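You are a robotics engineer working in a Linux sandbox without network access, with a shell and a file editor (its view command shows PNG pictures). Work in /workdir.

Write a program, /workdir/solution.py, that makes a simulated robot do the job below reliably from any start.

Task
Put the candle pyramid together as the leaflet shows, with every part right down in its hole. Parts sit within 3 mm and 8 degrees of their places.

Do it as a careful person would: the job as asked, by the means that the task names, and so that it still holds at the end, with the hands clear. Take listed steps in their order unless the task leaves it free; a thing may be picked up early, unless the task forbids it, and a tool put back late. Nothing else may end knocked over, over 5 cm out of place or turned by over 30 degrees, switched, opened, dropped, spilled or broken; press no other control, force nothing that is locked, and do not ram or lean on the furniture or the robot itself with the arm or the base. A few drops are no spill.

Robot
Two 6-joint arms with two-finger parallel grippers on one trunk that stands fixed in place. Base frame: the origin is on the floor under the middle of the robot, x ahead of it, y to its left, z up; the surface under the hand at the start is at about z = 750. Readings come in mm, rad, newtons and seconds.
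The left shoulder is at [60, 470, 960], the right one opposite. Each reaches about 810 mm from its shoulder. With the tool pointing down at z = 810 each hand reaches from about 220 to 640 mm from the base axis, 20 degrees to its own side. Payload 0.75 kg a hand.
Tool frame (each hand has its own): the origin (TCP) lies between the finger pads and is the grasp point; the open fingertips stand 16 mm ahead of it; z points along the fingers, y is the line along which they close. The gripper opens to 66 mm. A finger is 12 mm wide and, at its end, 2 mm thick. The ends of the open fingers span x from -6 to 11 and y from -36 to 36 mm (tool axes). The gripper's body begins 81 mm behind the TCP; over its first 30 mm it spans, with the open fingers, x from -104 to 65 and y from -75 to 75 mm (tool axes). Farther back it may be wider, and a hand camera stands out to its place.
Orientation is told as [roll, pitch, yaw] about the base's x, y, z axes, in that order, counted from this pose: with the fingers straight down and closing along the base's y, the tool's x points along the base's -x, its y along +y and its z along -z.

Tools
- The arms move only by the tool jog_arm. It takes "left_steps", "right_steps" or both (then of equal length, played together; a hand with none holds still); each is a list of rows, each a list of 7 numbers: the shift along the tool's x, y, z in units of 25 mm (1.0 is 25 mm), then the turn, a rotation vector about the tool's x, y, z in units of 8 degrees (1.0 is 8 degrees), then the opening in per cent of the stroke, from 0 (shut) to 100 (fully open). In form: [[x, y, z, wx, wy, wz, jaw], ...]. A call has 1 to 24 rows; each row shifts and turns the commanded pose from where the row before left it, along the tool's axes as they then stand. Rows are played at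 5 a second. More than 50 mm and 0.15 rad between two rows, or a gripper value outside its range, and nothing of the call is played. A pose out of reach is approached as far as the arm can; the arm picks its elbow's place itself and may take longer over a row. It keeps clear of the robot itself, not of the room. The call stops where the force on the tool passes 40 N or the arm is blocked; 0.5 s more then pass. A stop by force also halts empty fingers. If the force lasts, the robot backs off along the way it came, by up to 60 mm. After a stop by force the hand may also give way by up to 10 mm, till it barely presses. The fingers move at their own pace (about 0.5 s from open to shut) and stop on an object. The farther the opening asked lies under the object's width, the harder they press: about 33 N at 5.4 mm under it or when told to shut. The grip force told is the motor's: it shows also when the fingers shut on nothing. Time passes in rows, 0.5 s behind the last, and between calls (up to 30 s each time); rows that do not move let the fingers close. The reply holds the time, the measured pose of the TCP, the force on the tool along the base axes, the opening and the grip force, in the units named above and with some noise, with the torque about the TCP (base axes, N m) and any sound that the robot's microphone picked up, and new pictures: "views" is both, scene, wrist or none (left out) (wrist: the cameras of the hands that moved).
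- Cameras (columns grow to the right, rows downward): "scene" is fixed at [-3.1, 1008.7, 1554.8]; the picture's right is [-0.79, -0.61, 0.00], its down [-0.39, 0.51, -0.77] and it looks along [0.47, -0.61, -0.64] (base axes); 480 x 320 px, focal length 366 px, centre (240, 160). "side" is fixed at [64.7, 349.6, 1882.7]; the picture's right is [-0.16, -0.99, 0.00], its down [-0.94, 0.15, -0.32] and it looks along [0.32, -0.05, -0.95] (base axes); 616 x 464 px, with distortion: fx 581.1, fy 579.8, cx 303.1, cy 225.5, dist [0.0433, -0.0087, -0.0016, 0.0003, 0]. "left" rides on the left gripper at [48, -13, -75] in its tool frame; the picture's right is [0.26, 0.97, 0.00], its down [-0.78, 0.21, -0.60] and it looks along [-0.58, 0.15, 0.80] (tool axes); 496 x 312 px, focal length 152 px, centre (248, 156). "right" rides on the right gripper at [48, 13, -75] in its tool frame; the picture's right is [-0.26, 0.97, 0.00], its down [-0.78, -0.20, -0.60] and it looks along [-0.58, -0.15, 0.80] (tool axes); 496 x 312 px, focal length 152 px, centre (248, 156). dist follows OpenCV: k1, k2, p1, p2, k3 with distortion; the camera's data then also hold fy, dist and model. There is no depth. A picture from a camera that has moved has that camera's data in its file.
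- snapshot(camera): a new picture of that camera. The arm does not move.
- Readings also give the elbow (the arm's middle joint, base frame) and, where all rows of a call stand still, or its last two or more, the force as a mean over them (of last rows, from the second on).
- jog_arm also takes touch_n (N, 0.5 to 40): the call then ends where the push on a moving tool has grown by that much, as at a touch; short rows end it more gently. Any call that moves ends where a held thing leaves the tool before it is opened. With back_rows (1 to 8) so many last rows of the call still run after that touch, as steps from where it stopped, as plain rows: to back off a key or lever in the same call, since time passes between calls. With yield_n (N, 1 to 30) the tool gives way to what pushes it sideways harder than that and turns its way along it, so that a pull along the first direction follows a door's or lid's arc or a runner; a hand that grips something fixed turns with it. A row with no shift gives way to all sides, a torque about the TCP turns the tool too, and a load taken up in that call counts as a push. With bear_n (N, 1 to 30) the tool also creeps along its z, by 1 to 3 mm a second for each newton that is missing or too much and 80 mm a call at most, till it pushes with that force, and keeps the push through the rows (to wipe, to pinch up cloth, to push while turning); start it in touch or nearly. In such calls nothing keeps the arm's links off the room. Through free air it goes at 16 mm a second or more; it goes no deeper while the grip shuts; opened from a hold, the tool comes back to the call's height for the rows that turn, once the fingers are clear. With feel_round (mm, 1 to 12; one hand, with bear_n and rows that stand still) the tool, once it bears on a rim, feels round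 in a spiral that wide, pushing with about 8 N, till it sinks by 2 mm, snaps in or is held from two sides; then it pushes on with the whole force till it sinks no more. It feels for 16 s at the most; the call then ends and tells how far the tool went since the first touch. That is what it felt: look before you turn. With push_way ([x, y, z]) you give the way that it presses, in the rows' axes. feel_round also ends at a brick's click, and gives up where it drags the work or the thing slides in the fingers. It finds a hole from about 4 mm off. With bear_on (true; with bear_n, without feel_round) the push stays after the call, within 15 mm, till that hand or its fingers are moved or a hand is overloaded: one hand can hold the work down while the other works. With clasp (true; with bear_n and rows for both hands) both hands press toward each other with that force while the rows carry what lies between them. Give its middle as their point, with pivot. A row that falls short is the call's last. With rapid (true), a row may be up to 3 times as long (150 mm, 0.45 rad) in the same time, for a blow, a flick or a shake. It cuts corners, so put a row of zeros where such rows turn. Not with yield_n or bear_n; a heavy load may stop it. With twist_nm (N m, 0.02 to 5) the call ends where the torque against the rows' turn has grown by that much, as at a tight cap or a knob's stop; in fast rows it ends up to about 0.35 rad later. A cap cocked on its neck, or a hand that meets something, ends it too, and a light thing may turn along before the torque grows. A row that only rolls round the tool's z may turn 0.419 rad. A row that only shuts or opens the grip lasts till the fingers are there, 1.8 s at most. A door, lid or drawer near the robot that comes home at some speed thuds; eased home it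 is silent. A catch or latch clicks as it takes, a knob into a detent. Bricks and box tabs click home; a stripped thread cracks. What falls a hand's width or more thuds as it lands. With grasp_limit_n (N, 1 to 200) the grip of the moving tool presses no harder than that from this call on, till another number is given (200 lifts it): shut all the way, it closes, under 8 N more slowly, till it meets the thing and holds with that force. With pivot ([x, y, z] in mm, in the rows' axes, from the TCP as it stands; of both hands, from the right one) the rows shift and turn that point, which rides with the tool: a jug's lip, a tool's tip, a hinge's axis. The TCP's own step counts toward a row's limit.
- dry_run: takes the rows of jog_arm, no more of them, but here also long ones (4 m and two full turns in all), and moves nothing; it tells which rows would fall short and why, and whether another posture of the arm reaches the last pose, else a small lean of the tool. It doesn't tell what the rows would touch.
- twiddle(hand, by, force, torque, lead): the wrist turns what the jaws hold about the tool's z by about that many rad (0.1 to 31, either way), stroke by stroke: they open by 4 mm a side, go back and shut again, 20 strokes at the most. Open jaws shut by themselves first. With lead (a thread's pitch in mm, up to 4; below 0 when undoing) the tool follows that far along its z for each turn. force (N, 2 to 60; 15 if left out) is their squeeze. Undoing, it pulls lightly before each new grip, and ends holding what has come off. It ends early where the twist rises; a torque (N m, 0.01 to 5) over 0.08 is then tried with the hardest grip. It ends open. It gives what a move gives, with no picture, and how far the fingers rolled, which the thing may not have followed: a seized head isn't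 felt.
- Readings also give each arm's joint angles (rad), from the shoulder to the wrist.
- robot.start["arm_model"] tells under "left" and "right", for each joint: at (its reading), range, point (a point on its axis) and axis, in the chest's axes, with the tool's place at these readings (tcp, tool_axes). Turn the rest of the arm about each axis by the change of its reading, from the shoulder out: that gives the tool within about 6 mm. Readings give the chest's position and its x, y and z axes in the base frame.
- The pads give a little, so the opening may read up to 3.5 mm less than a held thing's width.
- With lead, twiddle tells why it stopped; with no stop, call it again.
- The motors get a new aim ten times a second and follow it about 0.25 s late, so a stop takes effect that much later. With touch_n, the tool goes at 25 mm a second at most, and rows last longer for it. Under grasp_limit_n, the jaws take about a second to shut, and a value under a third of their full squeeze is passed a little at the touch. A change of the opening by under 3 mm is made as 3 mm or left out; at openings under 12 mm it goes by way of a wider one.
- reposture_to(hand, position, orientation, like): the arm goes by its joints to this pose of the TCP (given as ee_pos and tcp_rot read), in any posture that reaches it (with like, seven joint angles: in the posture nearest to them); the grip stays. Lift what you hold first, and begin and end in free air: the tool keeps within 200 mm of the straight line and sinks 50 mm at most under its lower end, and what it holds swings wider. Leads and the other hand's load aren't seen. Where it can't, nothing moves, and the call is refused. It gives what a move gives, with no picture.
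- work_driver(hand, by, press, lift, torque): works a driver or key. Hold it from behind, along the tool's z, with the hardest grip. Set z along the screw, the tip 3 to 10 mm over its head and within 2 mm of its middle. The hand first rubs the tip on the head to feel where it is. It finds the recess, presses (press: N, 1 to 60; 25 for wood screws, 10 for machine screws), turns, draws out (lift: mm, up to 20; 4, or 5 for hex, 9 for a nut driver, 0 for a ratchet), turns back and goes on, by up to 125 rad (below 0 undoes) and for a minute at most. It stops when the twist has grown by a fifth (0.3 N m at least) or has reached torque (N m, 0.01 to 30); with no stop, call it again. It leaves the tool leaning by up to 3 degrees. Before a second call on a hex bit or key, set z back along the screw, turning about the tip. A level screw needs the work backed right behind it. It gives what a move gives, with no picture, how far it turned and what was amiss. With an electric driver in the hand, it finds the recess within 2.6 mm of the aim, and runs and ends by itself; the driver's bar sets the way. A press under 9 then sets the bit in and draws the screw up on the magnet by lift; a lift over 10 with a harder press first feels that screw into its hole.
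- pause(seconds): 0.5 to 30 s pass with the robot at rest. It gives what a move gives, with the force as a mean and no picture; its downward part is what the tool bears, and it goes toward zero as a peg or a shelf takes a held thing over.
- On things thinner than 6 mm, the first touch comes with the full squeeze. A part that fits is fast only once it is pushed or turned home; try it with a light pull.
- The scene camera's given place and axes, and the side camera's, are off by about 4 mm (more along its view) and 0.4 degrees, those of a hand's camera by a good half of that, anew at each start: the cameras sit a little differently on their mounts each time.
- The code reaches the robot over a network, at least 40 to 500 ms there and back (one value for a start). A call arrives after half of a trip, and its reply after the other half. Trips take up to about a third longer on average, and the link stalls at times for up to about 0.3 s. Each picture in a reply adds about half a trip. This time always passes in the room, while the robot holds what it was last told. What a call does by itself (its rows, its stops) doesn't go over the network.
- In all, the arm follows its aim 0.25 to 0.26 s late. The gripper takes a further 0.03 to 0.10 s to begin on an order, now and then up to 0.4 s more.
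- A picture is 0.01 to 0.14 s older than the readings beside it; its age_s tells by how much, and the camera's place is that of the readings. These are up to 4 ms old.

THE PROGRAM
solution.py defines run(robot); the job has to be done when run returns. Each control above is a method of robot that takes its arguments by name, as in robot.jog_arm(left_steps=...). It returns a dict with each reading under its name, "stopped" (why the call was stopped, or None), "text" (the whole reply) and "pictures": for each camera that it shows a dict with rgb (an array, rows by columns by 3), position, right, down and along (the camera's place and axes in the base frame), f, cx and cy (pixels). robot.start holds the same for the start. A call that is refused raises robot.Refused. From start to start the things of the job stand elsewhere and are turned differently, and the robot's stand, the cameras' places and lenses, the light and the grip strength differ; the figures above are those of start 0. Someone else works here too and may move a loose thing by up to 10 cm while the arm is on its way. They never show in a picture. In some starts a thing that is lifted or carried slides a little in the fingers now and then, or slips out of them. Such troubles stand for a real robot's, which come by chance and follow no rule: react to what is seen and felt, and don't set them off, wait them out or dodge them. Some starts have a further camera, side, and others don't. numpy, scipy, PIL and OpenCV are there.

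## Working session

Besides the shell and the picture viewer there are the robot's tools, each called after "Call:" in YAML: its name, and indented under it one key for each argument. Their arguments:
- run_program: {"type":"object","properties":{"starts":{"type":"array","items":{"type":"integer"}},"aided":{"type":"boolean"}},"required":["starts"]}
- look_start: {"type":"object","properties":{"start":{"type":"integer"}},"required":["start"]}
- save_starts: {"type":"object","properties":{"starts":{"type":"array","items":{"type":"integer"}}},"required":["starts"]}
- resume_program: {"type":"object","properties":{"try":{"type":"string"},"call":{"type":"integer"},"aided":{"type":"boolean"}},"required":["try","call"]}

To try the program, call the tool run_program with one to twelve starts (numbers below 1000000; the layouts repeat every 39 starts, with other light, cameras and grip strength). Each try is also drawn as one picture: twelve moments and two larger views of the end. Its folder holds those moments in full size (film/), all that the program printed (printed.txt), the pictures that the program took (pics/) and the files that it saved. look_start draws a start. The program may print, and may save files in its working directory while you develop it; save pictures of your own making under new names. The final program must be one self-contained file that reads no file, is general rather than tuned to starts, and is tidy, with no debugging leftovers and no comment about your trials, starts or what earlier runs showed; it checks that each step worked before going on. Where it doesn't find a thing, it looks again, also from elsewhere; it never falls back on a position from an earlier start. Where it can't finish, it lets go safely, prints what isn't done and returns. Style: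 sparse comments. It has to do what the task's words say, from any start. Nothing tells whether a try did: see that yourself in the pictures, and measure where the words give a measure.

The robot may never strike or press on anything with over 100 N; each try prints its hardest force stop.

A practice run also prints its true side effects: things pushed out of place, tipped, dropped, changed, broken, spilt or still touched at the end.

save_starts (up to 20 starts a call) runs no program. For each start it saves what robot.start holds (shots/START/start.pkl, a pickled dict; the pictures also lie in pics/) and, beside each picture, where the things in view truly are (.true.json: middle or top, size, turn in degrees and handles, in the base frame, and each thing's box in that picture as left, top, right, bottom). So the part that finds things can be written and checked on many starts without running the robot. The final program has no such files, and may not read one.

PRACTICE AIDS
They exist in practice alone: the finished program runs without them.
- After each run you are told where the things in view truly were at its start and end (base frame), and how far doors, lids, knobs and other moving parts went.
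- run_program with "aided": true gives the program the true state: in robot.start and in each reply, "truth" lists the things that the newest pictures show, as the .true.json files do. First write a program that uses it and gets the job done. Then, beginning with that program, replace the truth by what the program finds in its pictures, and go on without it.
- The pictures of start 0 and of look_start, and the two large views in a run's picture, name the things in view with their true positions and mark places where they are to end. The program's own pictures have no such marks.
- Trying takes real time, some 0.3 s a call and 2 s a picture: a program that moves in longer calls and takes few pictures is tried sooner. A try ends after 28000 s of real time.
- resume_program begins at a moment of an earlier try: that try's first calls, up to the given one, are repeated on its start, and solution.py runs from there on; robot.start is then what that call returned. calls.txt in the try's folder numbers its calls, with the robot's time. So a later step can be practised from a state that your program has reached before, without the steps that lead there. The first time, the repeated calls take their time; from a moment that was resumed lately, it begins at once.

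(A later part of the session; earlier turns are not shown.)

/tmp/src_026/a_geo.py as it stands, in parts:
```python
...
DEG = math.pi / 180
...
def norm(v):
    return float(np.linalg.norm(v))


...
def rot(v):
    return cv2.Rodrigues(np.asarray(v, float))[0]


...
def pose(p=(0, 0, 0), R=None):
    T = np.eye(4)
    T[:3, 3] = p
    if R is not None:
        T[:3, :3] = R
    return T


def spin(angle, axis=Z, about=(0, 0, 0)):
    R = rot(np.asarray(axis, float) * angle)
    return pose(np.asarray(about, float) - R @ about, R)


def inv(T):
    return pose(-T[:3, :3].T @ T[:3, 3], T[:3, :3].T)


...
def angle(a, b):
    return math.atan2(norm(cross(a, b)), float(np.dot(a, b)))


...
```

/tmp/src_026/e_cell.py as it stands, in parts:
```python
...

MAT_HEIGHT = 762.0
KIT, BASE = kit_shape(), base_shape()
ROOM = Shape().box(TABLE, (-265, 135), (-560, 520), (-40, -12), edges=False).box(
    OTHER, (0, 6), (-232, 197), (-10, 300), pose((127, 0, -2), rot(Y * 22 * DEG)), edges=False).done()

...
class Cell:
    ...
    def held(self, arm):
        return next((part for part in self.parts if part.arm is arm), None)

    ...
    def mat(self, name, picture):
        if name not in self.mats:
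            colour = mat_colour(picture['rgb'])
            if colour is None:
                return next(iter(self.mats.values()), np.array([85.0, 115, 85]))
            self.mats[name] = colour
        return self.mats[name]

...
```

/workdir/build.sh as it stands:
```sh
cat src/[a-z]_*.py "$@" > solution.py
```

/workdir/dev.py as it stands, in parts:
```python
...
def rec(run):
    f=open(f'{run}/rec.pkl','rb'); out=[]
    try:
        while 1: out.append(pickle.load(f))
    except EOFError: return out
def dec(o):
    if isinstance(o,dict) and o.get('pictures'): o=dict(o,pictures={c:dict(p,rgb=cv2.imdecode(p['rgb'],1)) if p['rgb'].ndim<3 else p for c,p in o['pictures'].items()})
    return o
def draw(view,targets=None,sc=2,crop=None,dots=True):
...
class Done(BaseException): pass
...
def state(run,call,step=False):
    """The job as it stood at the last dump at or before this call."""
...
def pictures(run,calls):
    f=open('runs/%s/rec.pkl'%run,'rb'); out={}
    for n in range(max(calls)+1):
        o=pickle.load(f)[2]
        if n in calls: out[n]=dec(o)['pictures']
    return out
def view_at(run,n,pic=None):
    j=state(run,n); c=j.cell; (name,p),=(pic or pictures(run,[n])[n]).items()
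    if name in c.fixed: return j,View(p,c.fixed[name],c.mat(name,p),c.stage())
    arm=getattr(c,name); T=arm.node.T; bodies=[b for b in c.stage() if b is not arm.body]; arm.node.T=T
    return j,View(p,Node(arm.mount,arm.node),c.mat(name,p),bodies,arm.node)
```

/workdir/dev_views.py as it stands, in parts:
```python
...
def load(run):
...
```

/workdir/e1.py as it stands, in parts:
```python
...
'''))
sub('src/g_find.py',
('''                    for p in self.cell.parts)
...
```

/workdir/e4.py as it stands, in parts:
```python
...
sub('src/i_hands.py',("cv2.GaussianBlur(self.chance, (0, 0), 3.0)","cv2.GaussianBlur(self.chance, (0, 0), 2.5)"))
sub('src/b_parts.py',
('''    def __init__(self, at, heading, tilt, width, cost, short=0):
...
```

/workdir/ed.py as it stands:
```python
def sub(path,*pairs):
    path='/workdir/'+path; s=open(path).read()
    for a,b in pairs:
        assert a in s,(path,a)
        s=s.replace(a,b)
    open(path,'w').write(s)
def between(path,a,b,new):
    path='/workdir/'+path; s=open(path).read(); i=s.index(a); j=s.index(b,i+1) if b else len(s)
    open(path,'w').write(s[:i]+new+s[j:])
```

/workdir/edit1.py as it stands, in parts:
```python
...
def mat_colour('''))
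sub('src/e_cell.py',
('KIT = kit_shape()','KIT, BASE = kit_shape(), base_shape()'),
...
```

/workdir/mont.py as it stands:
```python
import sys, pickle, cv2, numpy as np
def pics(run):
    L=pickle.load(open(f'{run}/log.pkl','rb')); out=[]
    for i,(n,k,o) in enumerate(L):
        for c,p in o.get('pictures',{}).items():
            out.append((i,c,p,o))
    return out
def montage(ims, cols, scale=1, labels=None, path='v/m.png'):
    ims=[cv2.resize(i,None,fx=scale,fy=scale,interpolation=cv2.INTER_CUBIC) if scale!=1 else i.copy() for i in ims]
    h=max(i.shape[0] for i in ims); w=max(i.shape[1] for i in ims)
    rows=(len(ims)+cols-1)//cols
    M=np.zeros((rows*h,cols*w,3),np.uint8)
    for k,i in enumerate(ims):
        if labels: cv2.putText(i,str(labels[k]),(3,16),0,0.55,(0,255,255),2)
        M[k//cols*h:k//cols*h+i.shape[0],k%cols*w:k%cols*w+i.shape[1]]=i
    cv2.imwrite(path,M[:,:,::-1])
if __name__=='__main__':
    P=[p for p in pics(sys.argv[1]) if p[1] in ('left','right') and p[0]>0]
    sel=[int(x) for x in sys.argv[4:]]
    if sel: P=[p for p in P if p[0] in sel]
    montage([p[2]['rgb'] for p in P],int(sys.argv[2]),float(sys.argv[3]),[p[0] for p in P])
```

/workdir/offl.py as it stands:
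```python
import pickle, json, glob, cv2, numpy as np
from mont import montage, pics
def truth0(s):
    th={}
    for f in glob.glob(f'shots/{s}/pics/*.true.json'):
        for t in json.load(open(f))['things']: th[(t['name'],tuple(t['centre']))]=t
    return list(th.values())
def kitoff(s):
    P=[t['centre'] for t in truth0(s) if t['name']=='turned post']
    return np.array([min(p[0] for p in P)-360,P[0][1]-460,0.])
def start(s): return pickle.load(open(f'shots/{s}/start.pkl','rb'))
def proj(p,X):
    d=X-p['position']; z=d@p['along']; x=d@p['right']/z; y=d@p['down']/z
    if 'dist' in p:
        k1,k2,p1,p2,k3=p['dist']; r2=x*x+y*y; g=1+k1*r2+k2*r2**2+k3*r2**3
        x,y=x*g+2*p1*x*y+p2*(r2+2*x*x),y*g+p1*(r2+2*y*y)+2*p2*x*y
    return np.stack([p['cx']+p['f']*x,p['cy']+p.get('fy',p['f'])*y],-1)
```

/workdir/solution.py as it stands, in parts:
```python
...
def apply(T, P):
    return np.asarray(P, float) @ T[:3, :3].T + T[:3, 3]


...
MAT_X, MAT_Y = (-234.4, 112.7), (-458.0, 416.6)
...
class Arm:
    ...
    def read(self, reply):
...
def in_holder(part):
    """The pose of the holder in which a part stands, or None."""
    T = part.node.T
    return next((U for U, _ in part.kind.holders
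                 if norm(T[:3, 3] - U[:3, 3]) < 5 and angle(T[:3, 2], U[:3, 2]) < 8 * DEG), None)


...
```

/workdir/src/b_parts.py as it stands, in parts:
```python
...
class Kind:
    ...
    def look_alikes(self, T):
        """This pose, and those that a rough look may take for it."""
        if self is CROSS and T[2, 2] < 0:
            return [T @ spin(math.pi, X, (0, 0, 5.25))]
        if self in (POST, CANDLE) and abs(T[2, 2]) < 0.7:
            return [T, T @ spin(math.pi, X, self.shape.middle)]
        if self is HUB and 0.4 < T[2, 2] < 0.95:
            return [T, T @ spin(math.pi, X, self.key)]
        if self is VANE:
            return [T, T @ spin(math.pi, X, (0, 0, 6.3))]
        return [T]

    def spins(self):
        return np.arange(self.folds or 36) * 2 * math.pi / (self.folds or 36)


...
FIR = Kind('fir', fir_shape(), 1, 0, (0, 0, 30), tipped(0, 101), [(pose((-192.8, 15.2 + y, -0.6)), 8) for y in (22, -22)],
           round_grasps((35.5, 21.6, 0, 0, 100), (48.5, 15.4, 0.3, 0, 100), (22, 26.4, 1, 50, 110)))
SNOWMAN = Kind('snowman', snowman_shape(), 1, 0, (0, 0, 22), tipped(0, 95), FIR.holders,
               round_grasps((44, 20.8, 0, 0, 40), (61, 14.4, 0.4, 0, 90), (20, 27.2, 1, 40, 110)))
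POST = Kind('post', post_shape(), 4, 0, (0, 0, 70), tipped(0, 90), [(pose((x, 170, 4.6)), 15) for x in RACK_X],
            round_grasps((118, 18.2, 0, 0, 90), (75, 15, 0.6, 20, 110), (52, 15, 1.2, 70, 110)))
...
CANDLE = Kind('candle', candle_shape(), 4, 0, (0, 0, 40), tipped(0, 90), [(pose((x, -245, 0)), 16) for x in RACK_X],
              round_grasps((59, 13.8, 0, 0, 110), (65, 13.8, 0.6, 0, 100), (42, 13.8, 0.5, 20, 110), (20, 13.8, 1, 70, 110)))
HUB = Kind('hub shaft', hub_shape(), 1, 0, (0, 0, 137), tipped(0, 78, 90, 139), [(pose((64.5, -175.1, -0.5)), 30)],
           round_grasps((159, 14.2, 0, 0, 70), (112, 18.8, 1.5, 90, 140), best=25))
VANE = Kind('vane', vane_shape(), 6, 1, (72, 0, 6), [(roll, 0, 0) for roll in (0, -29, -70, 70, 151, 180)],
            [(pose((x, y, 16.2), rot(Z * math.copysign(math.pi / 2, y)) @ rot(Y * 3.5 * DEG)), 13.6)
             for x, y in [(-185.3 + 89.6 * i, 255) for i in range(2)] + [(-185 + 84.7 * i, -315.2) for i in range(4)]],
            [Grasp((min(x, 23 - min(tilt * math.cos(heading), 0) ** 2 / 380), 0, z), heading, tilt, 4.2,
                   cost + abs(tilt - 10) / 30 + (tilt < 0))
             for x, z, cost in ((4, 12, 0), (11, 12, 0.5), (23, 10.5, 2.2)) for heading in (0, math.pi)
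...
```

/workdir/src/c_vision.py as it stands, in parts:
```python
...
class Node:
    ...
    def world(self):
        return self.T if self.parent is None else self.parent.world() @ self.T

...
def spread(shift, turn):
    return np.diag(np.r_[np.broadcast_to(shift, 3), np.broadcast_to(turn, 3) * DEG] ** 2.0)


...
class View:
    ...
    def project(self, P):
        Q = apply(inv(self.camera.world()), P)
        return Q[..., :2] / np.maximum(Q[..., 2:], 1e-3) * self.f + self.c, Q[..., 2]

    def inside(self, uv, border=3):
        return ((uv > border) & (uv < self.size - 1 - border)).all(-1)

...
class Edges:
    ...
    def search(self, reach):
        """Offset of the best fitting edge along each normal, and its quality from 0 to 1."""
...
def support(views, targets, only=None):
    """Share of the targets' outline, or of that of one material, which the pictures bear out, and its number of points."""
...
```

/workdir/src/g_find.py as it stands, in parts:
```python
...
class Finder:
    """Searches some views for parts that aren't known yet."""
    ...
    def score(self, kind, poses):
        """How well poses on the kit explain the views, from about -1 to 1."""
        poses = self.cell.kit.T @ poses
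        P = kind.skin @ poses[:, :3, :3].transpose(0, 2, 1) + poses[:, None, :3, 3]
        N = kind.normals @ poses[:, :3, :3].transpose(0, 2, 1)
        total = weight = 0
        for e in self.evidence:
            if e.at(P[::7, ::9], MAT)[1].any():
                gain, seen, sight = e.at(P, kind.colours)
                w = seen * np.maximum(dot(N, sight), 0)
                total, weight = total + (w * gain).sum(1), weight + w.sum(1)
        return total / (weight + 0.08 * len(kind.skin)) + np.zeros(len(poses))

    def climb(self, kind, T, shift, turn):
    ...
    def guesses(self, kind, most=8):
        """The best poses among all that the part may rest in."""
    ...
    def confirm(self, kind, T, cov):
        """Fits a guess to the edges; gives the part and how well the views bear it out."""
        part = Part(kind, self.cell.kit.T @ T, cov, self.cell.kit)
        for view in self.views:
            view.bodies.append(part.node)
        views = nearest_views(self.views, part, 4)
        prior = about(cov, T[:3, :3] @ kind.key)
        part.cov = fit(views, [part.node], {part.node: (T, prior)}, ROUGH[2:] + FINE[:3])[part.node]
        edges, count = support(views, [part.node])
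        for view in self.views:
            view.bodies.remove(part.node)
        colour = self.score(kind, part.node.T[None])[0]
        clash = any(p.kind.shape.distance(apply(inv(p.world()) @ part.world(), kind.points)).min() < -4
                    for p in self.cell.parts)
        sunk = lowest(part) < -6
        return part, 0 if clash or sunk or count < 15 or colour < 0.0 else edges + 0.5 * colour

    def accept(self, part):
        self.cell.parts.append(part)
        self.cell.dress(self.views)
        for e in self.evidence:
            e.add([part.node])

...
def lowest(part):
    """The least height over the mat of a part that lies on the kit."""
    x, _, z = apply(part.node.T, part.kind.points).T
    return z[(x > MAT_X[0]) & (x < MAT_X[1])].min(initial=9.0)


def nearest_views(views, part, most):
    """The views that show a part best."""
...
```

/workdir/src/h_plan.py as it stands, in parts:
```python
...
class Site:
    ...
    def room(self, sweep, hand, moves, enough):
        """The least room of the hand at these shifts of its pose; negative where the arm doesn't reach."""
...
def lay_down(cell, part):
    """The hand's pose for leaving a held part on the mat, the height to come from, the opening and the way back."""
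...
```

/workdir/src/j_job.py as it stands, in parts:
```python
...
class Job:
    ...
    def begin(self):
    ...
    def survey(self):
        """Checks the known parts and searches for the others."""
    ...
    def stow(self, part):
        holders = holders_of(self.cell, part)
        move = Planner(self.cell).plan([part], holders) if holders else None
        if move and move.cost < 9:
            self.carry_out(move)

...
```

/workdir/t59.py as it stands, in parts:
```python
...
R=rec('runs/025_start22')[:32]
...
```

```bash
cd /workdir && python - <<'EOF'
from ed import *
between('src/j_job.py','    def shift_board(','        for _ in range(4):\n            way = to','''    def overhanging(self):
        return [part for part in self.cell.parts if part.node.parent is self.cell.kit and in_holder(part) is None
                and apply(part.node.T, part.kind.points)[:, 0].min() < MAT_X[0] - 10]

    def shift_board(self, to):
        cell, self.nudges = self.cell, 0
        if self.overhanging():
            self.survey()
        for part in self.overhanging():
            self.stow(part)
            if not self.known:
                self.survey()
''')
EOF
sh build.sh dev_trace.py dev_log.py && python -c "exec(open('solution.py').read())" && cat t59.py t66.py && python -m pyflakes solution.py 2>&1 | head
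```

```text
import os,sys,pickle,numpy as np
sys.path.insert(0,'/workdir')
exec(open('dev.py').read())
R=rec('runs/025_start22')[:32]
class Fk:
    class Refused(Exception): pass
    def __init__(s): s.start=dec(R[0][2]); s.k=0
    def __getattr__(s,name):
        def f(**k):
            s.k+=1
            while s.k<len(R) and R[s.k][0]!=name: s.k+=1
            if s.k>=len(R): raise Done()
            return dec(R[s.k][2])
        return f
import runpy
os.makedirs('runs/000_t',exist_ok=True); os.chdir('runs/000_t'); os.system('rm -f *')
try: runpy.run_path('/workdir/solution.py')['run'](Fk())
except Done: pass
os.chdir('/workdir'); print(open('runs/000_t/trace.txt').read()[:600]); os.system('ls -l runs/000_t')
j=state('000_t',29); print(len(j.cell.parts), j.cell.kit.T[:3,3])
exec(open('dev.py').read())
j=state('026_start48',1144); c=j.cell; arm=c.left; part=c.held(arm)
print('pad on part',apply(inv(part.node.T),PAD), rotvec(part.node.T[:3,:3])/DEG, arm.width)
grasp = Grasp((0, 0, 0), 0, 0, arm.width + 1.5, 0); grasp.T = inv(part.node.T)
for seat in holders_of(c,part):
    s=site_at(c,arm,part,seat); print('holder',seat.T[:3,3],s.reachable(grasp),s.stance(grasp))
for R in (part.kind.lying, part.kind.rests[0], swing(part.node.T[:3, :3].T @ -Z, Z)):
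    sp=spots_of(c,part,R,60); n=0;m=0
    for seat in sp:
        s=Site(c,arm,part,shifted(seat.world(),4*Z)); n+=bool(s.reachable(grasp)); m+=s.stance(grasp) is not None
    print(len(sp),n,m)
P=finger_points(arm.width+9); print(VANE.shape.distance(apply(grasp.T,P)).min())
python3.13: No module named pyflakes
```

```bash
cd /workdir && cat > t75.py <<'EOF'
exec(open('dev.py').read())
for run in sys.argv[1:]:
    j0=state(run,60,True); first=next(int(l.split()[0]) for l in open('runs/%s/trace.txt'%run) if '== survey' in l); j0=state(run,first,True)
    f=open('runs/%s/rec.pkl'%run,'rb'); R=[pickle.load(f) for _ in range(first+1)]
    class Fk:
        class Refused(Exception): pass
        def __init__(s): s.start=dec(R[0][2]); s.k=0
        def __getattr__(s,name):
            def f(**k):
                s.k+=1
                while s.k<len(R) and R[s.k][0]!=name: s.k+=1
                if s.k>=len(R): raise Done()
                return dec(R[s.k][2])
            return f
    j=Job(Fk()); t=time.time()
    try: j.begin(); j.survey()
    except Done: print('ran out')
    d=[min(norm(apply(p.node.T,p.kind.key)-apply(q.node.T,p.kind.key)) for q in j0.cell.parts if q.kind is p.kind) for p in j.cell.parts]
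    print(run,len(j.cell.parts),len(j0.cell.parts),'max diff %.1f'%max(d),j.cell.parts[int(np.argmax(d))].kind.name,'holder',sum(in_holder(p) is not None for p in j.cell.parts),'%.0fs'%(time.time()-t),flush=True)
EOF
(python t75.py 026_start41 026_start42 026_start48 026_start51 026_start54 026_start55 > o1.txt 2>&1 &); python t75.py 026_start60 026_start64 026_start68 026_start70 026_start72 026_start73; python t59.py; python - <<'EOF'
exec(open('dev.py').read())
j=state('026_start48',1144); c=j.cell; arm=c.left; part=c.held(arm); t=time.time()
h,r,o,w=lay_down(c,part); print(apply(inv(c.kit.T),h[:3,3]),h[:3,2],r,o,w,apply(inv(c.kit.T)@h@part.node.T,part.kind.points)[:,2].min(),time.time()-t)
EOF
cat o1.txt
```

```text
026_start60 19 19 max diff 1.2 snowman holder 15 14s
026_start64 19 19 max diff 2.0 hub shaft holder 14 17s
026_start68 19 19 max diff 0.7 hub shaft holder 14 15s
026_start70 19 19 max diff 2.6 snowman holder 14 17s
026_start72 19 19 max diff 0.2 candle holder 15 13s
026_start73 19 19 max diff 0.3 candle holder 13 16s
total 6252
-rw-r--r-- 1 agent agent 6040728 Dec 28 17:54 rec.pkl
-rw-r--r-- 1 agent agent  355419 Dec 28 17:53 states.pkl
-rw-r--r-- 1 agent agent     124 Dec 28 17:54 trace.txt
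29 == survey 19 seated 0
29 == take snow disc l [-170,-136,0] tilt 1 g [0,40] 0 tool 1 c 0.3 t 49 wall 16 18 base [0.1,0.1]

19 [524.53 288.36 762.  ]
[ 20.  240.   24.5] [ 0.  0. -1.] 25 17.8 [0. 0. 1.] 13.527995061350332 7.335875034332275
026_start41 19 19 max diff 0.4 fir holder 14 16s
ran out
026_start42 18 19 max diff 1.2 candle holder 13 18s
026_start48 19 19 max diff 0.3 fir holder 13 17s
026_start51 19 19 max diff 0.5 candle holder 14 15s
ran out
026_start54 18 19 max diff 0.3 candle holder 11 22s
ran out
026_start55 18 19 max diff 6.2 vane holder 13 17s
```

```bash
cd /workdir && cat >> t75.py <<'EOF'
    for q in j0.cell.parts:
        if min([99]+[norm(apply(p.node.T,p.kind.key)-apply(q.node.T,p.kind.key)) for p in j.cell.parts if q.kind is p.kind])>3:
            print('  old',q.kind.name,q.node.T[:3,3].round(),q.node.T[:3,2].round(2),'low %.1f'%lowest(q),[(t['centre'],t.get('tilt'),t['foot_top_z']) for t in R[0][2]['truth'] if q.kind.name in t['name'] and norm(t['centre']-apply(q.world(),q.kind.shape.middle))<50],[(p.node.T[:3,3].round(),p.node.T[:3,2].round(2)) for p in j.cell.parts if p.kind is q.kind and norm(p.node.T[:3,3]-q.node.T[:3,3])<50])
    for k,T,lo,qq in LOG:
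        if qq>0.4 or lo<-6: print('     ',k,T[:3,3].round(),T[:3,2].round(2),'low %.1f q %.2f'%(lo,qq)) if any(q.kind.name==k and sum(p.kind is q.kind for p in j.cell.parts)<q.kind.count for q in j0.cell.parts) and qq<0.95 else 0
    LOG.clear()
EOF
sed -i '1a LOG=[]; _c=Finder.confirm\ndef _cc(s,k,T,cov):\n    p,q=_c(s,k,T,cov); LOG.append((k.name,p.node.T,lowest(p),q)); return p,q\nFinder.confirm=_cc' t75.py; (python t75.py 026_start55 > o1.txt 2>&1 &); python t75.py 026_start42 026_start54; cat o1.txt
```

```text
026_start42 19 19 max diff 5.1 candle holder 13 17s
  old candle [ -81. -253.   -2.] [-0.19  0.06  0.98] low -3.2 [([436.0, -7.0, 798.0], 10, [761.0, 834.0])] [(array([ -82., -256.,    3.]), array([-0.19,  0.14,  0.97]))]
ran out
026_start54 18 19 max diff 340.6 vane holder 11 20s
  old vane [-242.  120.    5.] [0.15 0.49 0.86] low 0.5 [([332.0, 403.0, 764.0], 30, [735.0, 793.0])] []
  old hub shaft [   7. -162.  164.] [-0.09 -0.24 -0.97] low -4.2 [([518.0, 127.0, 829.0], 139, [735.0, 923.0])] []
      hub shaft [  21. -166.  159.] [-0.18 -0.22 -0.96] low -7.4 q 0.00
      hub shaft [  33. -109.  -33.] [0.81 0.39 0.43] low -33.6 q 0.00
      hub shaft [-142.  238.   23.] [-0.24 -0.97 -0.05] low -19.2 q 0.00
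      hub shaft [  32. -127.   79.] [ 0.78 -0.45 -0.43] low 9.0 q 0.52
      hub shaft [  34. -184.  155.] [-0.28 -0.1  -0.95] low -11.0 q 0.00
      hub shaft [-141.  239.   44.] [-0.26 -0.93 -0.25] low -25.5 q 0.00
      hub shaft [  28. -131.   92.] [ 0.79 -0.36 -0.5 ] low -1.6 q 0.58
026_start55 19 19 max diff 5.5 vane holder 13 17s
  old vane [-254.  291.    7.] [-0.02  0.22  0.97] low -13.8 [([347.0, 572.0, 764.0], 30, [735.0, 793.0])] [(array([-251.,  287.,    8.]), array([-0.56,  0.43,  0.7 ]))]
  old snowman [-185.  113.   21.] [ 0.11 -0.9  -0.42] low -11.2 [([392.0, 338.0, 774.0], 95, [755.0, 793.0])] [(array([-186.,  115.,   19.]), array([ 0.09, -0.98, -0.16]))]
```

```bash
cd /workdir && cat > t76.py <<'EOF'
exec(open('dev.py').read())
run='026_start54'; j0=state(run,60,True); first=29
P=pictures(run,list(range(4,first+1,1))) if 0 else None
f=open('runs/%s/rec.pkl'%run,'rb'); ims=[]
j2=state(run,first,True); hub=next(p for p in j2.cell.parts if p.kind is HUB)
for n in range(first+1):
    name,k,o=pickle.load(f)
    if name=='snapshot' and k['camera']=='left':
        j,v=view_at(run,n,dec(o)['pictures'])
        uv,d=v.project(apply(hub.world(),(0,0,110)))
        if v.inside(uv,20) and d<400:
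            v.bodies.append(hub.node); print(n,uv,d,[(t['centre'],t.get('tilt'),t['yaw'],t['size']) for t in o['truth'] if 'hub' in t['name']])
            u0,v0=np.clip(uv-(70,60),0,(356,192)).astype(int)
            ims.append(draw(v,[hub.node],3,(u0,v0,u0+140,v0+120)))
cv2.imwrite('v/m.png',np.hstack(ims[:4])[:,:,::-1])
EOF
python t76.py
```

```text
6 [156.71 128.76] 359.03131595358565 [([518.0, 127.0, 829.0], 139, -58.0, [68.0, 67.0, 173.0])]
21 [168.82 129.08] 361.01213891828013 [([518.0, 127.0, 829.0], 139, -58.0, [68.0, 67.0, 173.0])]
27 [236.77 123.41] 319.7951980880979 [([518.0, 127.0, 829.0], 139, -58.0, [68.0, 67.0, 173.0])]
```

View /workdir/v/m.png

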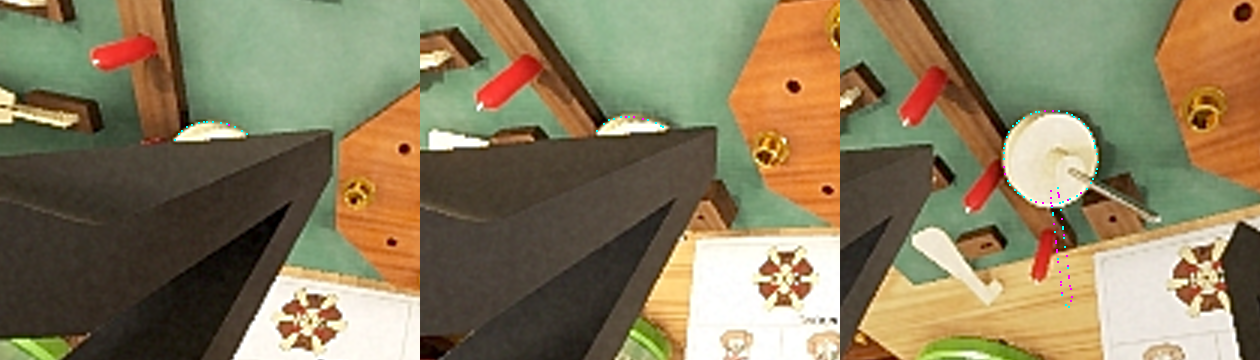

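```bash
cd /workdir && python - <<'EOF'
from ed import *
sub('src/b_parts.py',
('''        if self is HUB and 0.4 < T[2, 2] < 0.95:
            return [T, T @ spin(math.pi, X, self.key)]
''','''        if self is HUB and not -0.4 < T[2, 2] < 0.4:
            return [T] + [pose(apply(T, self.key), rot(Z * a) @ self.rests[-1]) @ pose(-self.key) for a in self.spins()[::2]]
'''))
EOF
cat > t77.py <<'EOF'
exec(open('dev.py').read())
run=sys.argv[1]; first=next(int(l.split()[0]) for l in open('runs/%s/trace.txt'%run) if '== survey' in l)
if len(sys.argv)>3:
    exec(open('/tmp/src_026/c_vision.py').read().split('RNG =')[0])
f=open('runs/%s/rec.pkl'%run,'rb'); j=state(run,first,True); c=j.cell; views=[]; allp=list(c.parts)
for n in range(first+1):
    name,k,o=pickle.load(f)
    if name=='snapshot' and n>5:
        jj,v=view_at(run,n,dec(o)['pictures']); views.append(v); tr=o['truth']
        for b in v.bodies:
            if b.shape is KIT: b.T=c.kit.T
kinds=eval(sys.argv[2])
for seed in range(3):
    RNG=np.random.default_rng(seed)
    c.parts=[p for p in allp if not (p.kind in kinds and in_holder(p) is None)]; n0=len(c.parts); t=time.time()
    F=Finder(c,views); F.search()
    print(seed,[(p.kind.name,apply(p.world(),p.kind.shape.middle).round().tolist(),round(angle(p.node.T[:3,2],Z)/DEG),round(math.atan2(*p.world()[1::-1,2])/DEG),round(support(nearest_views(views,p,4),[p.node])[0],2)) for p in c.parts[n0:]],'%.0fs'%(time.time()-t))
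print([(p.kind.name,round(F.score(p.kind,p.node.T[None])[0],2)) for p in allp if p.kind in kinds and in_holder(p) is None])
EOF
(python t77.py 026_start54 "[HUB,VANE]" old > o1.txt 2>&1 &); python t77.py 026_start54 "[HUB,VANE]"; sleep 5; cat o1.txt
```

```text
0 [('hub shaft', [520.0, 122.0, 825.0], 138, -87, np.float64(0.87)), ('vane', [620.0, -86.0, 770.0], 32, -90, np.float64(0.92)), ('vane', [659.0, 204.0, 766.0], 15, 177, np.float64(0.8))] 11s
1 [('hub shaft', [518.0, 122.0, 826.0], 139, -84, np.float64(0.92)), ('vane', [331.0, 402.0, 768.0], 26, 69, np.float64(0.92)), ('vane', [619.0, -86.0, 771.0], 33, -90, np.float64(0.92))] 10s
2 [('hub shaft', [518.0, 122.0, 826.0], 139, -84, np.float64(0.91)), ('vane', [331.0, 402.0, 769.0], 28, 72, np.float64(0.97)), ('vane', [620.0, -86.0, 770.0], 31, -91, np.float64(0.93))] 11s
[('vane', np.float64(-0.01)), ('vane', np.float64(-0.0)), ('hub shaft', np.float64(-0.15))]
0 [('hub shaft', [517.0, 122.0, 827.0], 139, -84, np.float64(0.9)), ('vane', [331.0, 402.0, 769.0], 30, 73, np.float64(0.97)), ('vane', [620.0, -86.0, 770.0], 31, -91, np.float64(0.93))] 7s
1 [('hub shaft', [517.0, 123.0, 827.0], 139, -85, np.float64(0.9)), ('vane', [331.0, 402.0, 769.0], 31, 73, np.float64(0.96)), ('vane', [620.0, -86.0, 770.0], 31, -91, np.float64(0.93))] 9s
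2 [('hub shaft', [517.0, 122.0, 827.0], 139, -84, np.float64(0.91)), ('vane', [331.0, 402.0, 769.0], 31, 73, np.float64(0.96)), ('vane', [620.0, -86.0, 770.0], 31, -91, np.float64(0.94))] 9s
[('vane', np.float64(-0.01)), ('vane', np.float64(-0.0)), ('hub shaft', np.float64(-0.16))]
```

```bash
cd /workdir && python - <<'EOF'
s=open('t77.py').read(); i=s.index('for seed in')
open('t78.py','w').write(s[:i]+'''
c.parts=[p for p in allp if not (p.kind in kinds and in_holder(p) is None)]
F=Finder(c,views)
for T in F.guesses(VANE,12):
    r=[F.climb(VANE,T,(4,4,4),(7,7,7)) for _ in range(3)]
    print(apply(c.kit.T@T,VANE.shape.middle).round(),round(angle(T[:3,2],Z)/DEG),'%.2f'%F.score(VANE,T[None])[0],[('%.2f'%a,['%.2f'%F.confirm(VANE,V,spread(4,7))[1] for V in VANE.look_alikes(U)]) for a,U in r])
''')
EOF
(python t78.py 026_start54 "[VANE]" old > o1.txt 2>&1 &); python t78.py 026_start54 "[VANE]"; sleep 3; echo; cat o1.txt
```

```text
[620. -82. 771.] 70 0.74 [('0.82', ['1.35', '1.26']), ('0.82', ['1.35', '1.27']), ('0.82', ['1.35', '1.27'])]
[329. 400. 767.] 180 0.80 [('0.92', ['0.00', '0.00']), ('0.92', ['0.00', '0.00']), ('0.93', ['0.00', '1.43'])]
[332. 402. 777.] 70 0.68 [('0.81', ['0.00', '0.00']), ('0.80', ['0.00', '0.00']), ('0.78', ['0.00', '0.00'])]
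[616. -85. 767.] 180 0.63 [('0.73', ['0.86', '0.00']), ('0.72', ['0.00', '0.00']), ('0.74', ['0.00', '0.00'])]
[658. 207. 774.] 180 0.36 [('0.42', ['0.76', '0.78']), ('0.42', ['0.92', '0.98']), ('0.42', ['0.86', '1.00'])]
[659. 151. 771.] 70 0.31 [('0.39', ['0.81', '0.82']), ('0.40', ['0.82', '0.74']), ('0.40', ['0.89', '0.81'])]
[658. 235. 776.] 0 0.38 [('0.41', ['0.91', '0.88']), ('0.41', ['0.81', '0.84']), ('0.41', ['0.78', '0.76'])]
[659. 187. 771.] 70 0.34 [('0.40', ['0.84', '0.87']), ('0.40', ['0.85', '0.77']), ('0.40', ['0.90', '0.76'])]
[694. 355. 804.] 70 0.26 [('0.36', ['0.33', '0.26']), ('0.36', ['0.34', '0.24']), ('0.32', ['0.00', '0.00'])]
[670. 455. 777.] 70 0.18 [('0.29', ['0.72', '0.76']), ('0.28', ['0.85', '0.81']), ('0.27', ['0.83', '0.77'])]
[683. 687. 767.] 180 -0.02 [('0.00', ['0.00', '0.00']), ('0.00', ['0.00', '0.00']), ('0.02', ['0.61', '0.60'])]
[675. 691. 771.] 70 0.02 [('0.03', ['0.62', '0.66']), ('0.03', ['0.71', '0.70']), ('0.03', ['0.71', '0.70'])]

[620. -86. 771.] 70 0.75 [('0.84', ['1.37', '1.27']), ('0.81', ['1.36', '1.26']), ('0.81', ['1.35', '1.24'])]
[332. 402. 777.] 70 0.68 [('0.82', ['0.00', '0.00']), ('0.82', ['0.00', '0.00']), ('0.79', ['0.00', '0.00'])]
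[325. 404. 771.] 70 0.79 [('0.90', ['1.42', '1.36']), ('0.90', ['1.43', '1.36']), ('0.91', ['1.43', '1.36'])]
[616. -89. 767.] 180 0.62 [('0.74', ['0.00', '0.00']), ('0.74', ['0.00', '0.00']), ('0.75', ['0.00', '0.00'])]
[662. 191. 767.] 180 0.42 [('0.45', ['0.73', '0.95']), ('0.44', ['0.84', '1.00']), ('0.44', ['1.01', '1.01'])]
[658. 235. 776.] 0 0.39 [('0.43', ['0.89', '0.85']), ('0.43', ['0.93', '0.91']), ('0.43', ['0.98', '0.86'])]
[659. 191. 771.] 70 0.36 [('0.41', ['0.89', '0.88']), ('0.42', ['0.92', '0.91']), ('0.42', ['0.87', '0.85'])]
[659. 155. 771.] 70 0.29 [('0.39', ['0.82', '0.88']), ('0.42', ['0.67', '0.68']), ('0.42', ['0.84', '0.50'])]
[694. 355. 804.] 70 0.26 [('0.35', ['0.00', '0.00']), ('0.38', ['0.36', '0.21']), ('0.37', ['0.34', '0.00'])]
[680. 412. 777.] 70 0.22 [('0.34', ['0.00', '0.00']), ('0.36', ['0.00', '0.00']), ('0.37', ['0.00', '0.00'])]
[693. 442. 804.] 70 0.21 [('0.25', ['0.55', '0.53']), ('0.29', ['0.38', '0.49']), ('0.25', ['0.40', '0.45'])]
[ 380. -189.  804.] 70 0.01 [('0.21', ['0.39', '0.37']), ('0.21', ['0.44', '0.34']), ('0.22', ['0.32', '0.33'])]
```

```bash
cd /workdir && python - <<'EOF'
from ed import *
sub('src/g_find.py',
('''        """How well poses on the kit explain the views, from about -1 to 1."""
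        poses = self.cell.kit.T @ poses
        P = kind.skin @ poses[:, :3, :3].transpose(0, 2, 1) + poses[:, None, :3, 3]
        N = kind.normals @ poses[:, :3, :3].transpose(0, 2, 1)
''','''        """How well poses on the kit explain the views, from about -1 to 1; nothing sinks into the mat."""
        P = kind.skin @ poses[:, :3, :3].transpose(0, 2, 1) + poses[:, None, :3, 3]
        sunk = (np.maximum(-2 - P[..., 2], 0) * (P[..., 0] > MAT_X[0])).max(1)
        P, N = apply(self.cell.kit.T, P), kind.normals @ (self.cell.kit.T @ poses)[:, :3, :3].transpose(0, 2, 1)
'''),
("        return total / (weight + 0.08 * len(kind.skin)) + np.zeros(len(poses))","        return total / (weight + 0.08 * len(kind.skin)) - 0.03 * sunk"),
('''        sunk = lowest(part) < -6
        return part, 0 if clash or sunk or count < 15 or colour < 0.0 else edges + 0.5 * colour''',
'''        clash |= lowest(part) < -6 or apply(inv(self.cell.room.T) @ part.world(), kind.key)[0] > LEAFLET_AT - 3
        return part, 0 if clash or count < 15 or colour < 0.0 else edges + 0.5 * colour'''))
sub('src/e_cell.py',("MAT_HEIGHT = 762.0","MAT_HEIGHT, LEAFLET_AT = 762.0, 127.0"),("pose((127, 0, -2)","pose((LEAFLET_AT, 0, -2)"))
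sub('src/b_parts.py',
('''            return [T, T @ spin(math.pi, X, (0, 0, 6.3))]
''','''            flat = pose(apply(T, self.key), rot(Z * math.atan2(T[1, 0], T[0, 0])) @ rot(X * -29 * DEG)) @ pose(-self.key)
            return [U @ spin(a, X, (0, 0, 6.3)) for U in (T, flat) for a in (0, math.pi)]
'''))
EOF
(python t77.py 026_start55 "[VANE,SNOWMAN,FIR,HUB]" > o1.txt 2>&1 &); python t78.py 026_start54 "[VANE]" | head -6; python t77.py 026_start54 "[HUB,VANE]"; cat o1.txt
```

```text
[620. -82. 771.] 70 0.63 [('0.82', ['1.31', '1.27', '1.32', '1.28']), ('0.80', ['1.30', '1.25', '1.32', '1.28']), ('0.76', ['0.90', '0.83', '1.32', '1.27'])]
[329. 400. 767.] 180 0.70 [('0.91', ['1.38', '1.42', '1.43', '1.37']), ('0.88', ['1.37', '1.43', '1.43', '1.37']), ('0.88', ['1.33', '1.43', '1.43', '1.37'])]
[332. 402. 777.] 70 0.61 [('0.76', ['0.00', '0.69', '0.00', '0.31']), ('0.76', ['0.70', '0.69', '0.40', '0.32']), ('0.75', ['0.00', '0.00', '0.00', '0.31'])]
[616. -85. 767.] 180 0.53 [('0.66', ['0.76', '0.00', '0.66', '0.65']), ('0.66', ['0.75', '0.00', '0.64', '0.67']), ('0.67', ['0.75', '0.00', '0.63', '0.67'])]
[658. 207. 774.] 180 0.36 [('0.41', ['0.00', '0.00', '0.00', '0.00']), ('0.42', ['0.00', '0.00', '0.00', '0.00']), ('0.41', ['0.00', '0.00', '0.00', '0.00'])]
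[659. 151. 771.] 70 0.20 [('0.35', ['0.00', '0.00', '0.00', '0.00']), ('0.37', ['0.00', '0.00', '0.00', '0.00']), ('0.36', ['0.00', '0.00', '0.00', '0.00'])]
0 [('hub shaft', [518.0, 122.0, 826.0], 139, -84, np.float64(0.92)), ('vane', [331.0, 402.0, 769.0], 29, 73, np.float64(0.97)), ('vane', [620.0, -86.0, 770.0], 29, -92, np.float64(0.94))] 9s
1 [('hub shaft', [518.0, 122.0, 826.0], 139, -84, np.float64(0.91)), ('vane', [331.0, 402.0, 769.0], 30, 73, np.float64(0.97)), ('vane', [619.0, -86.0, 771.0], 29, -92, np.float64(0.94))] 12s
2 [('hub shaft', [516.0, 124.0, 829.0], 138, -84, np.float64(0.91)), ('vane', [331.0, 402.0, 769.0], 29, 72, np.float64(0.97)), ('vane', [619.0, -86.0, 771.0], 30, -92, np.float64(0.94))] 10s
[('vane', np.float64(-0.01)), ('vane', np.float64(-0.07)), ('hub shaft', np.float64(-0.16))]
0 [('hub shaft', [511.0, 78.0, 796.0], 90, -164, np.float64(0.83)), ('vane', [343.0, 568.0, 770.0], 29, 139, np.float64(0.95)), ('fir', [557.0, 444.0, 794.0], 1, -167, np.float64(0.8))] 13s
1 [('hub shaft', [511.0, 78.0, 796.0], 90, -164, np.float64(0.81)), ('vane', [343.0, 568.0, 770.0], 30, 140, np.float64(0.95)), ('fir', [557.0, 444.0, 794.0], 0, 117, np.float64(0.78)), ('snowman', [389.0, 322.0, 775.0], 107, -85, np.float64(0.46))] 14s
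2 [('hub shaft', [511.0, 78.0, 796.0], 90, -164, np.float64(0.81)), ('vane', [343.0, 568.0, 770.0], 30, 139, np.float64(0.95)), ('fir', [557.0, 444.0, 793.0], 0, 155, np.float64(0.8)), ('snowman', [388.0, 327.0, 776.0], 111, -80, np.float64(0.51))] 12s
[('hub shaft', np.float64(-0.03)), ('vane', np.float64(-0.39)), ('fir', np.float64(-0.27)), ('snowman', np.float64(-0.32))]
```

```bash
cd /workdir && python - <<'EOF'
s=open('t77.py').read(); i=s.index('for seed in')
open('t79.py','w').write(s[:i]+'''
c.parts=[p for p in allp if not (p.kind in kinds and in_holder(p) is None)]; n0=len(c.parts)
F=Finder(c,views); k=kinds[0]; best=(0,None)
for T in F.guesses(k,3):
    r=[F.climb(k,T,(4,4,4),(7,7,7)) for _ in range(3)]
    q=[F.confirm(k,V,spread(4,7)) for a,U in r for V in k.look_alikes(U)]
    print(apply(c.kit.T@T,k.shape.middle).round(),round(angle(T[:3,2],Z)/DEG),round(math.atan2(*T[1::-1,2])/DEG),'%.2f'%F.score(k,T[None])[0],['%.2f'%a for a,U in r],['%.2f'%x[1] for x in q])
    best=max([best]+[(x[1],x[0]) for x in q],key=lambda b:b[0])
p=best[1]; F.accept(p); ims=[]
print([t for t in tr if k.name in t['name']])
for v in nearest_views(views,p,4):
    uv,d=v.project(apply(p.world(),k.key)); u0,v0=np.clip(uv-(40,40),0,v.size-80).astype(int); ims.append(draw(v,[p.node],4,(u0,v0,u0+80,v0+80)))
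cv2.imwrite('v/m.png',np.hstack(ims[:4])[:,:,::-1])
''')
EOF
python t79.py 026_start55 "[SNOWMAN]"
```

```text
[390. 323. 775.] 95 -84 0.47 ['0.60', '0.62', '0.58'] ['0.83', '0.78', '0.79']
[716.  64. 813.] 0 0 0.31 ['0.49', '0.49', '0.52'] ['0.00', '0.00', '0.00']
[716. 184. 813.] 0 0 0.22 ['0.44', '0.43', '0.43'] ['0.00', '0.00', '0.00']
[{'name': 'wooden snowman', 'centre': [392.0, 338.0, 774.0], 'size': [27.0, 26.0, 63.0], 'yaw': 158.0, 'tilt': 95, 'foot_top_z': [755.0, 793.0]}]
```

View /workdir/v/m.png

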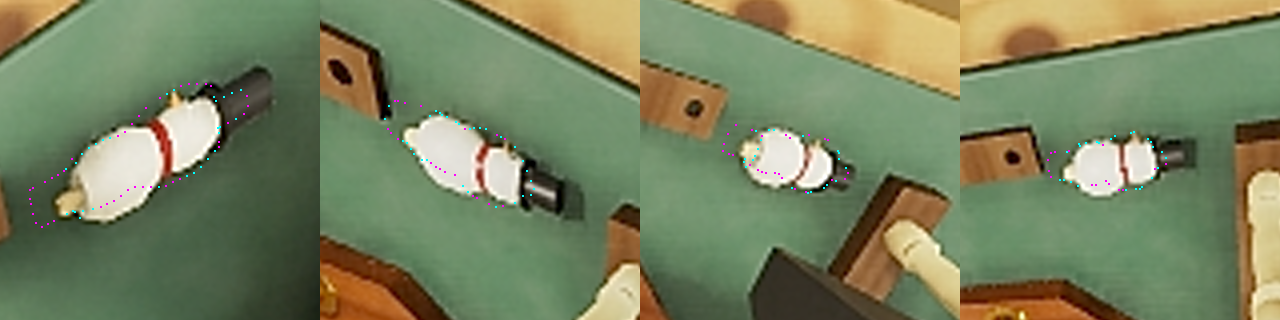

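```bash
cd /workdir && python - <<'EOF'
from ed import *
sub('src/b_parts.py',
('''        if self in (POST, CANDLE) and abs(T[2, 2]) < 0.7:
            return [T, T @ spin(math.pi, X, self.shape.middle)]
''','''        if self in (POST, CANDLE, SNOWMAN, FIR) and abs(T[2, 2]) < 0.7:
            return [T, T @ spin(math.pi, X, self.skin[self.colours == self.colour].mean(0) * Z)]
'''))
EOF
(python t75.py 026_start42 026_start54 026_start55 026_start68 026_start70 > o1.txt 2>&1 &); python t77.py 026_start55 "[SNOWMAN,FIR]"; python t75.py 026_start41 026_start48 026_start51 026_start73; sleep 15; cut -c1-250 o1.txt
```

```text
0 [('snowman', [389.0, 334.0, 775.0], 96, 90, np.float64(0.91)), ('fir', [557.0, 444.0, 794.0], 0, 44, np.float64(0.8))] 4s
1 [('snowman', [389.0, 334.0, 774.0], 96, 90, np.float64(0.91)), ('fir', [557.0, 444.0, 794.0], 0, 165, np.float64(0.78))] 4s
2 [('snowman', [388.0, 333.0, 777.0], 84, 96, np.float64(0.81)), ('fir', [557.0, 444.0, 794.0], 1, 43, np.float64(0.79))] 3s
[('fir', np.float64(-0.27)), ('snowman', np.float64(-0.3))]
026_start41 19 19 max diff 0.3 candle holder 14 17s
026_start48 19 19 max diff 1.3 hub shaft holder 13 22s
026_start51 19 19 max diff 0.4 fir holder 14 16s
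026_start73 19 19 max diff 0.6 candle holder 13 17s
026_start42 19 19 max diff 2.9 candle holder 13 21s
026_start54 19 19 max diff 4.0 candle holder 12 21s
  old candle [   0. -254.    3.] [-0.21  0.08  0.97] low 2.3 [([517.0, 42.0, 798.0], 10, [761.0, 834.0])] [(array([  -8., -247.,    0.]), array([-0.01, -0.01,  1.  ]))]
026_start55 19 19 max diff 7.0 snowman holder 13 22s
  old vane [-254.  291.    7.] [-0.02  0.22  0.97] low -13.8 [([347.0, 572.0, 764.0], 30, [735.0, 793.0])] [(array([-252.,  289.,    7.]), array([-0.37,  0.32,  0.87]))]
  old snowman [-185.  113.   21.] [ 0.11 -0.9  -0.42] low -11.2 [([392.0, 338.0, 774.0], 95, [755.0, 793.0])] [(array([-181.,   67.,   11.]), array([-0.18,  0.96,  0.23]))]
026_start68 19 19 max diff 1.1 hub shaft holder 14 17s
026_start70 19 19 max diff 3.1 hub shaft holder 14 15s
  old hub shaft [ -18. -311.  160.] [-0.34  0.09 -0.94] low -2.3 [([486.0, -40.0, 828.0], 138, [734.0, 922.0])] []
```

```bash
cd /workdir && sh build.sh dev_trace.py dev_log.py && python -c "exec(open('solution.py').read())" && python t59.py | head -6 && rm -rf /tmp/src_027 && cp -r src /tmp/src_027 && du -sh runs && df -h /workdir | tail -1
```

```text
total 6252
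-rw-r--r-- 1 agent agent 6040728 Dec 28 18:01 rec.pkl
-rw-r--r-- 1 agent agent  355419 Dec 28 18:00 states.pkl
-rw-r--r-- 1 agent agent     124 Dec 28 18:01 trace.txt
29 == survey 19 seated 0
29 == take snow disc l [-170,-136,0] tilt 1 g [0,40] 0 tool 1 c 0.3 t 49 wall 16 20 base [0.1,0.1]
5.5G	runs
/dev/vda        252G  7.9G   74G  10% /
```

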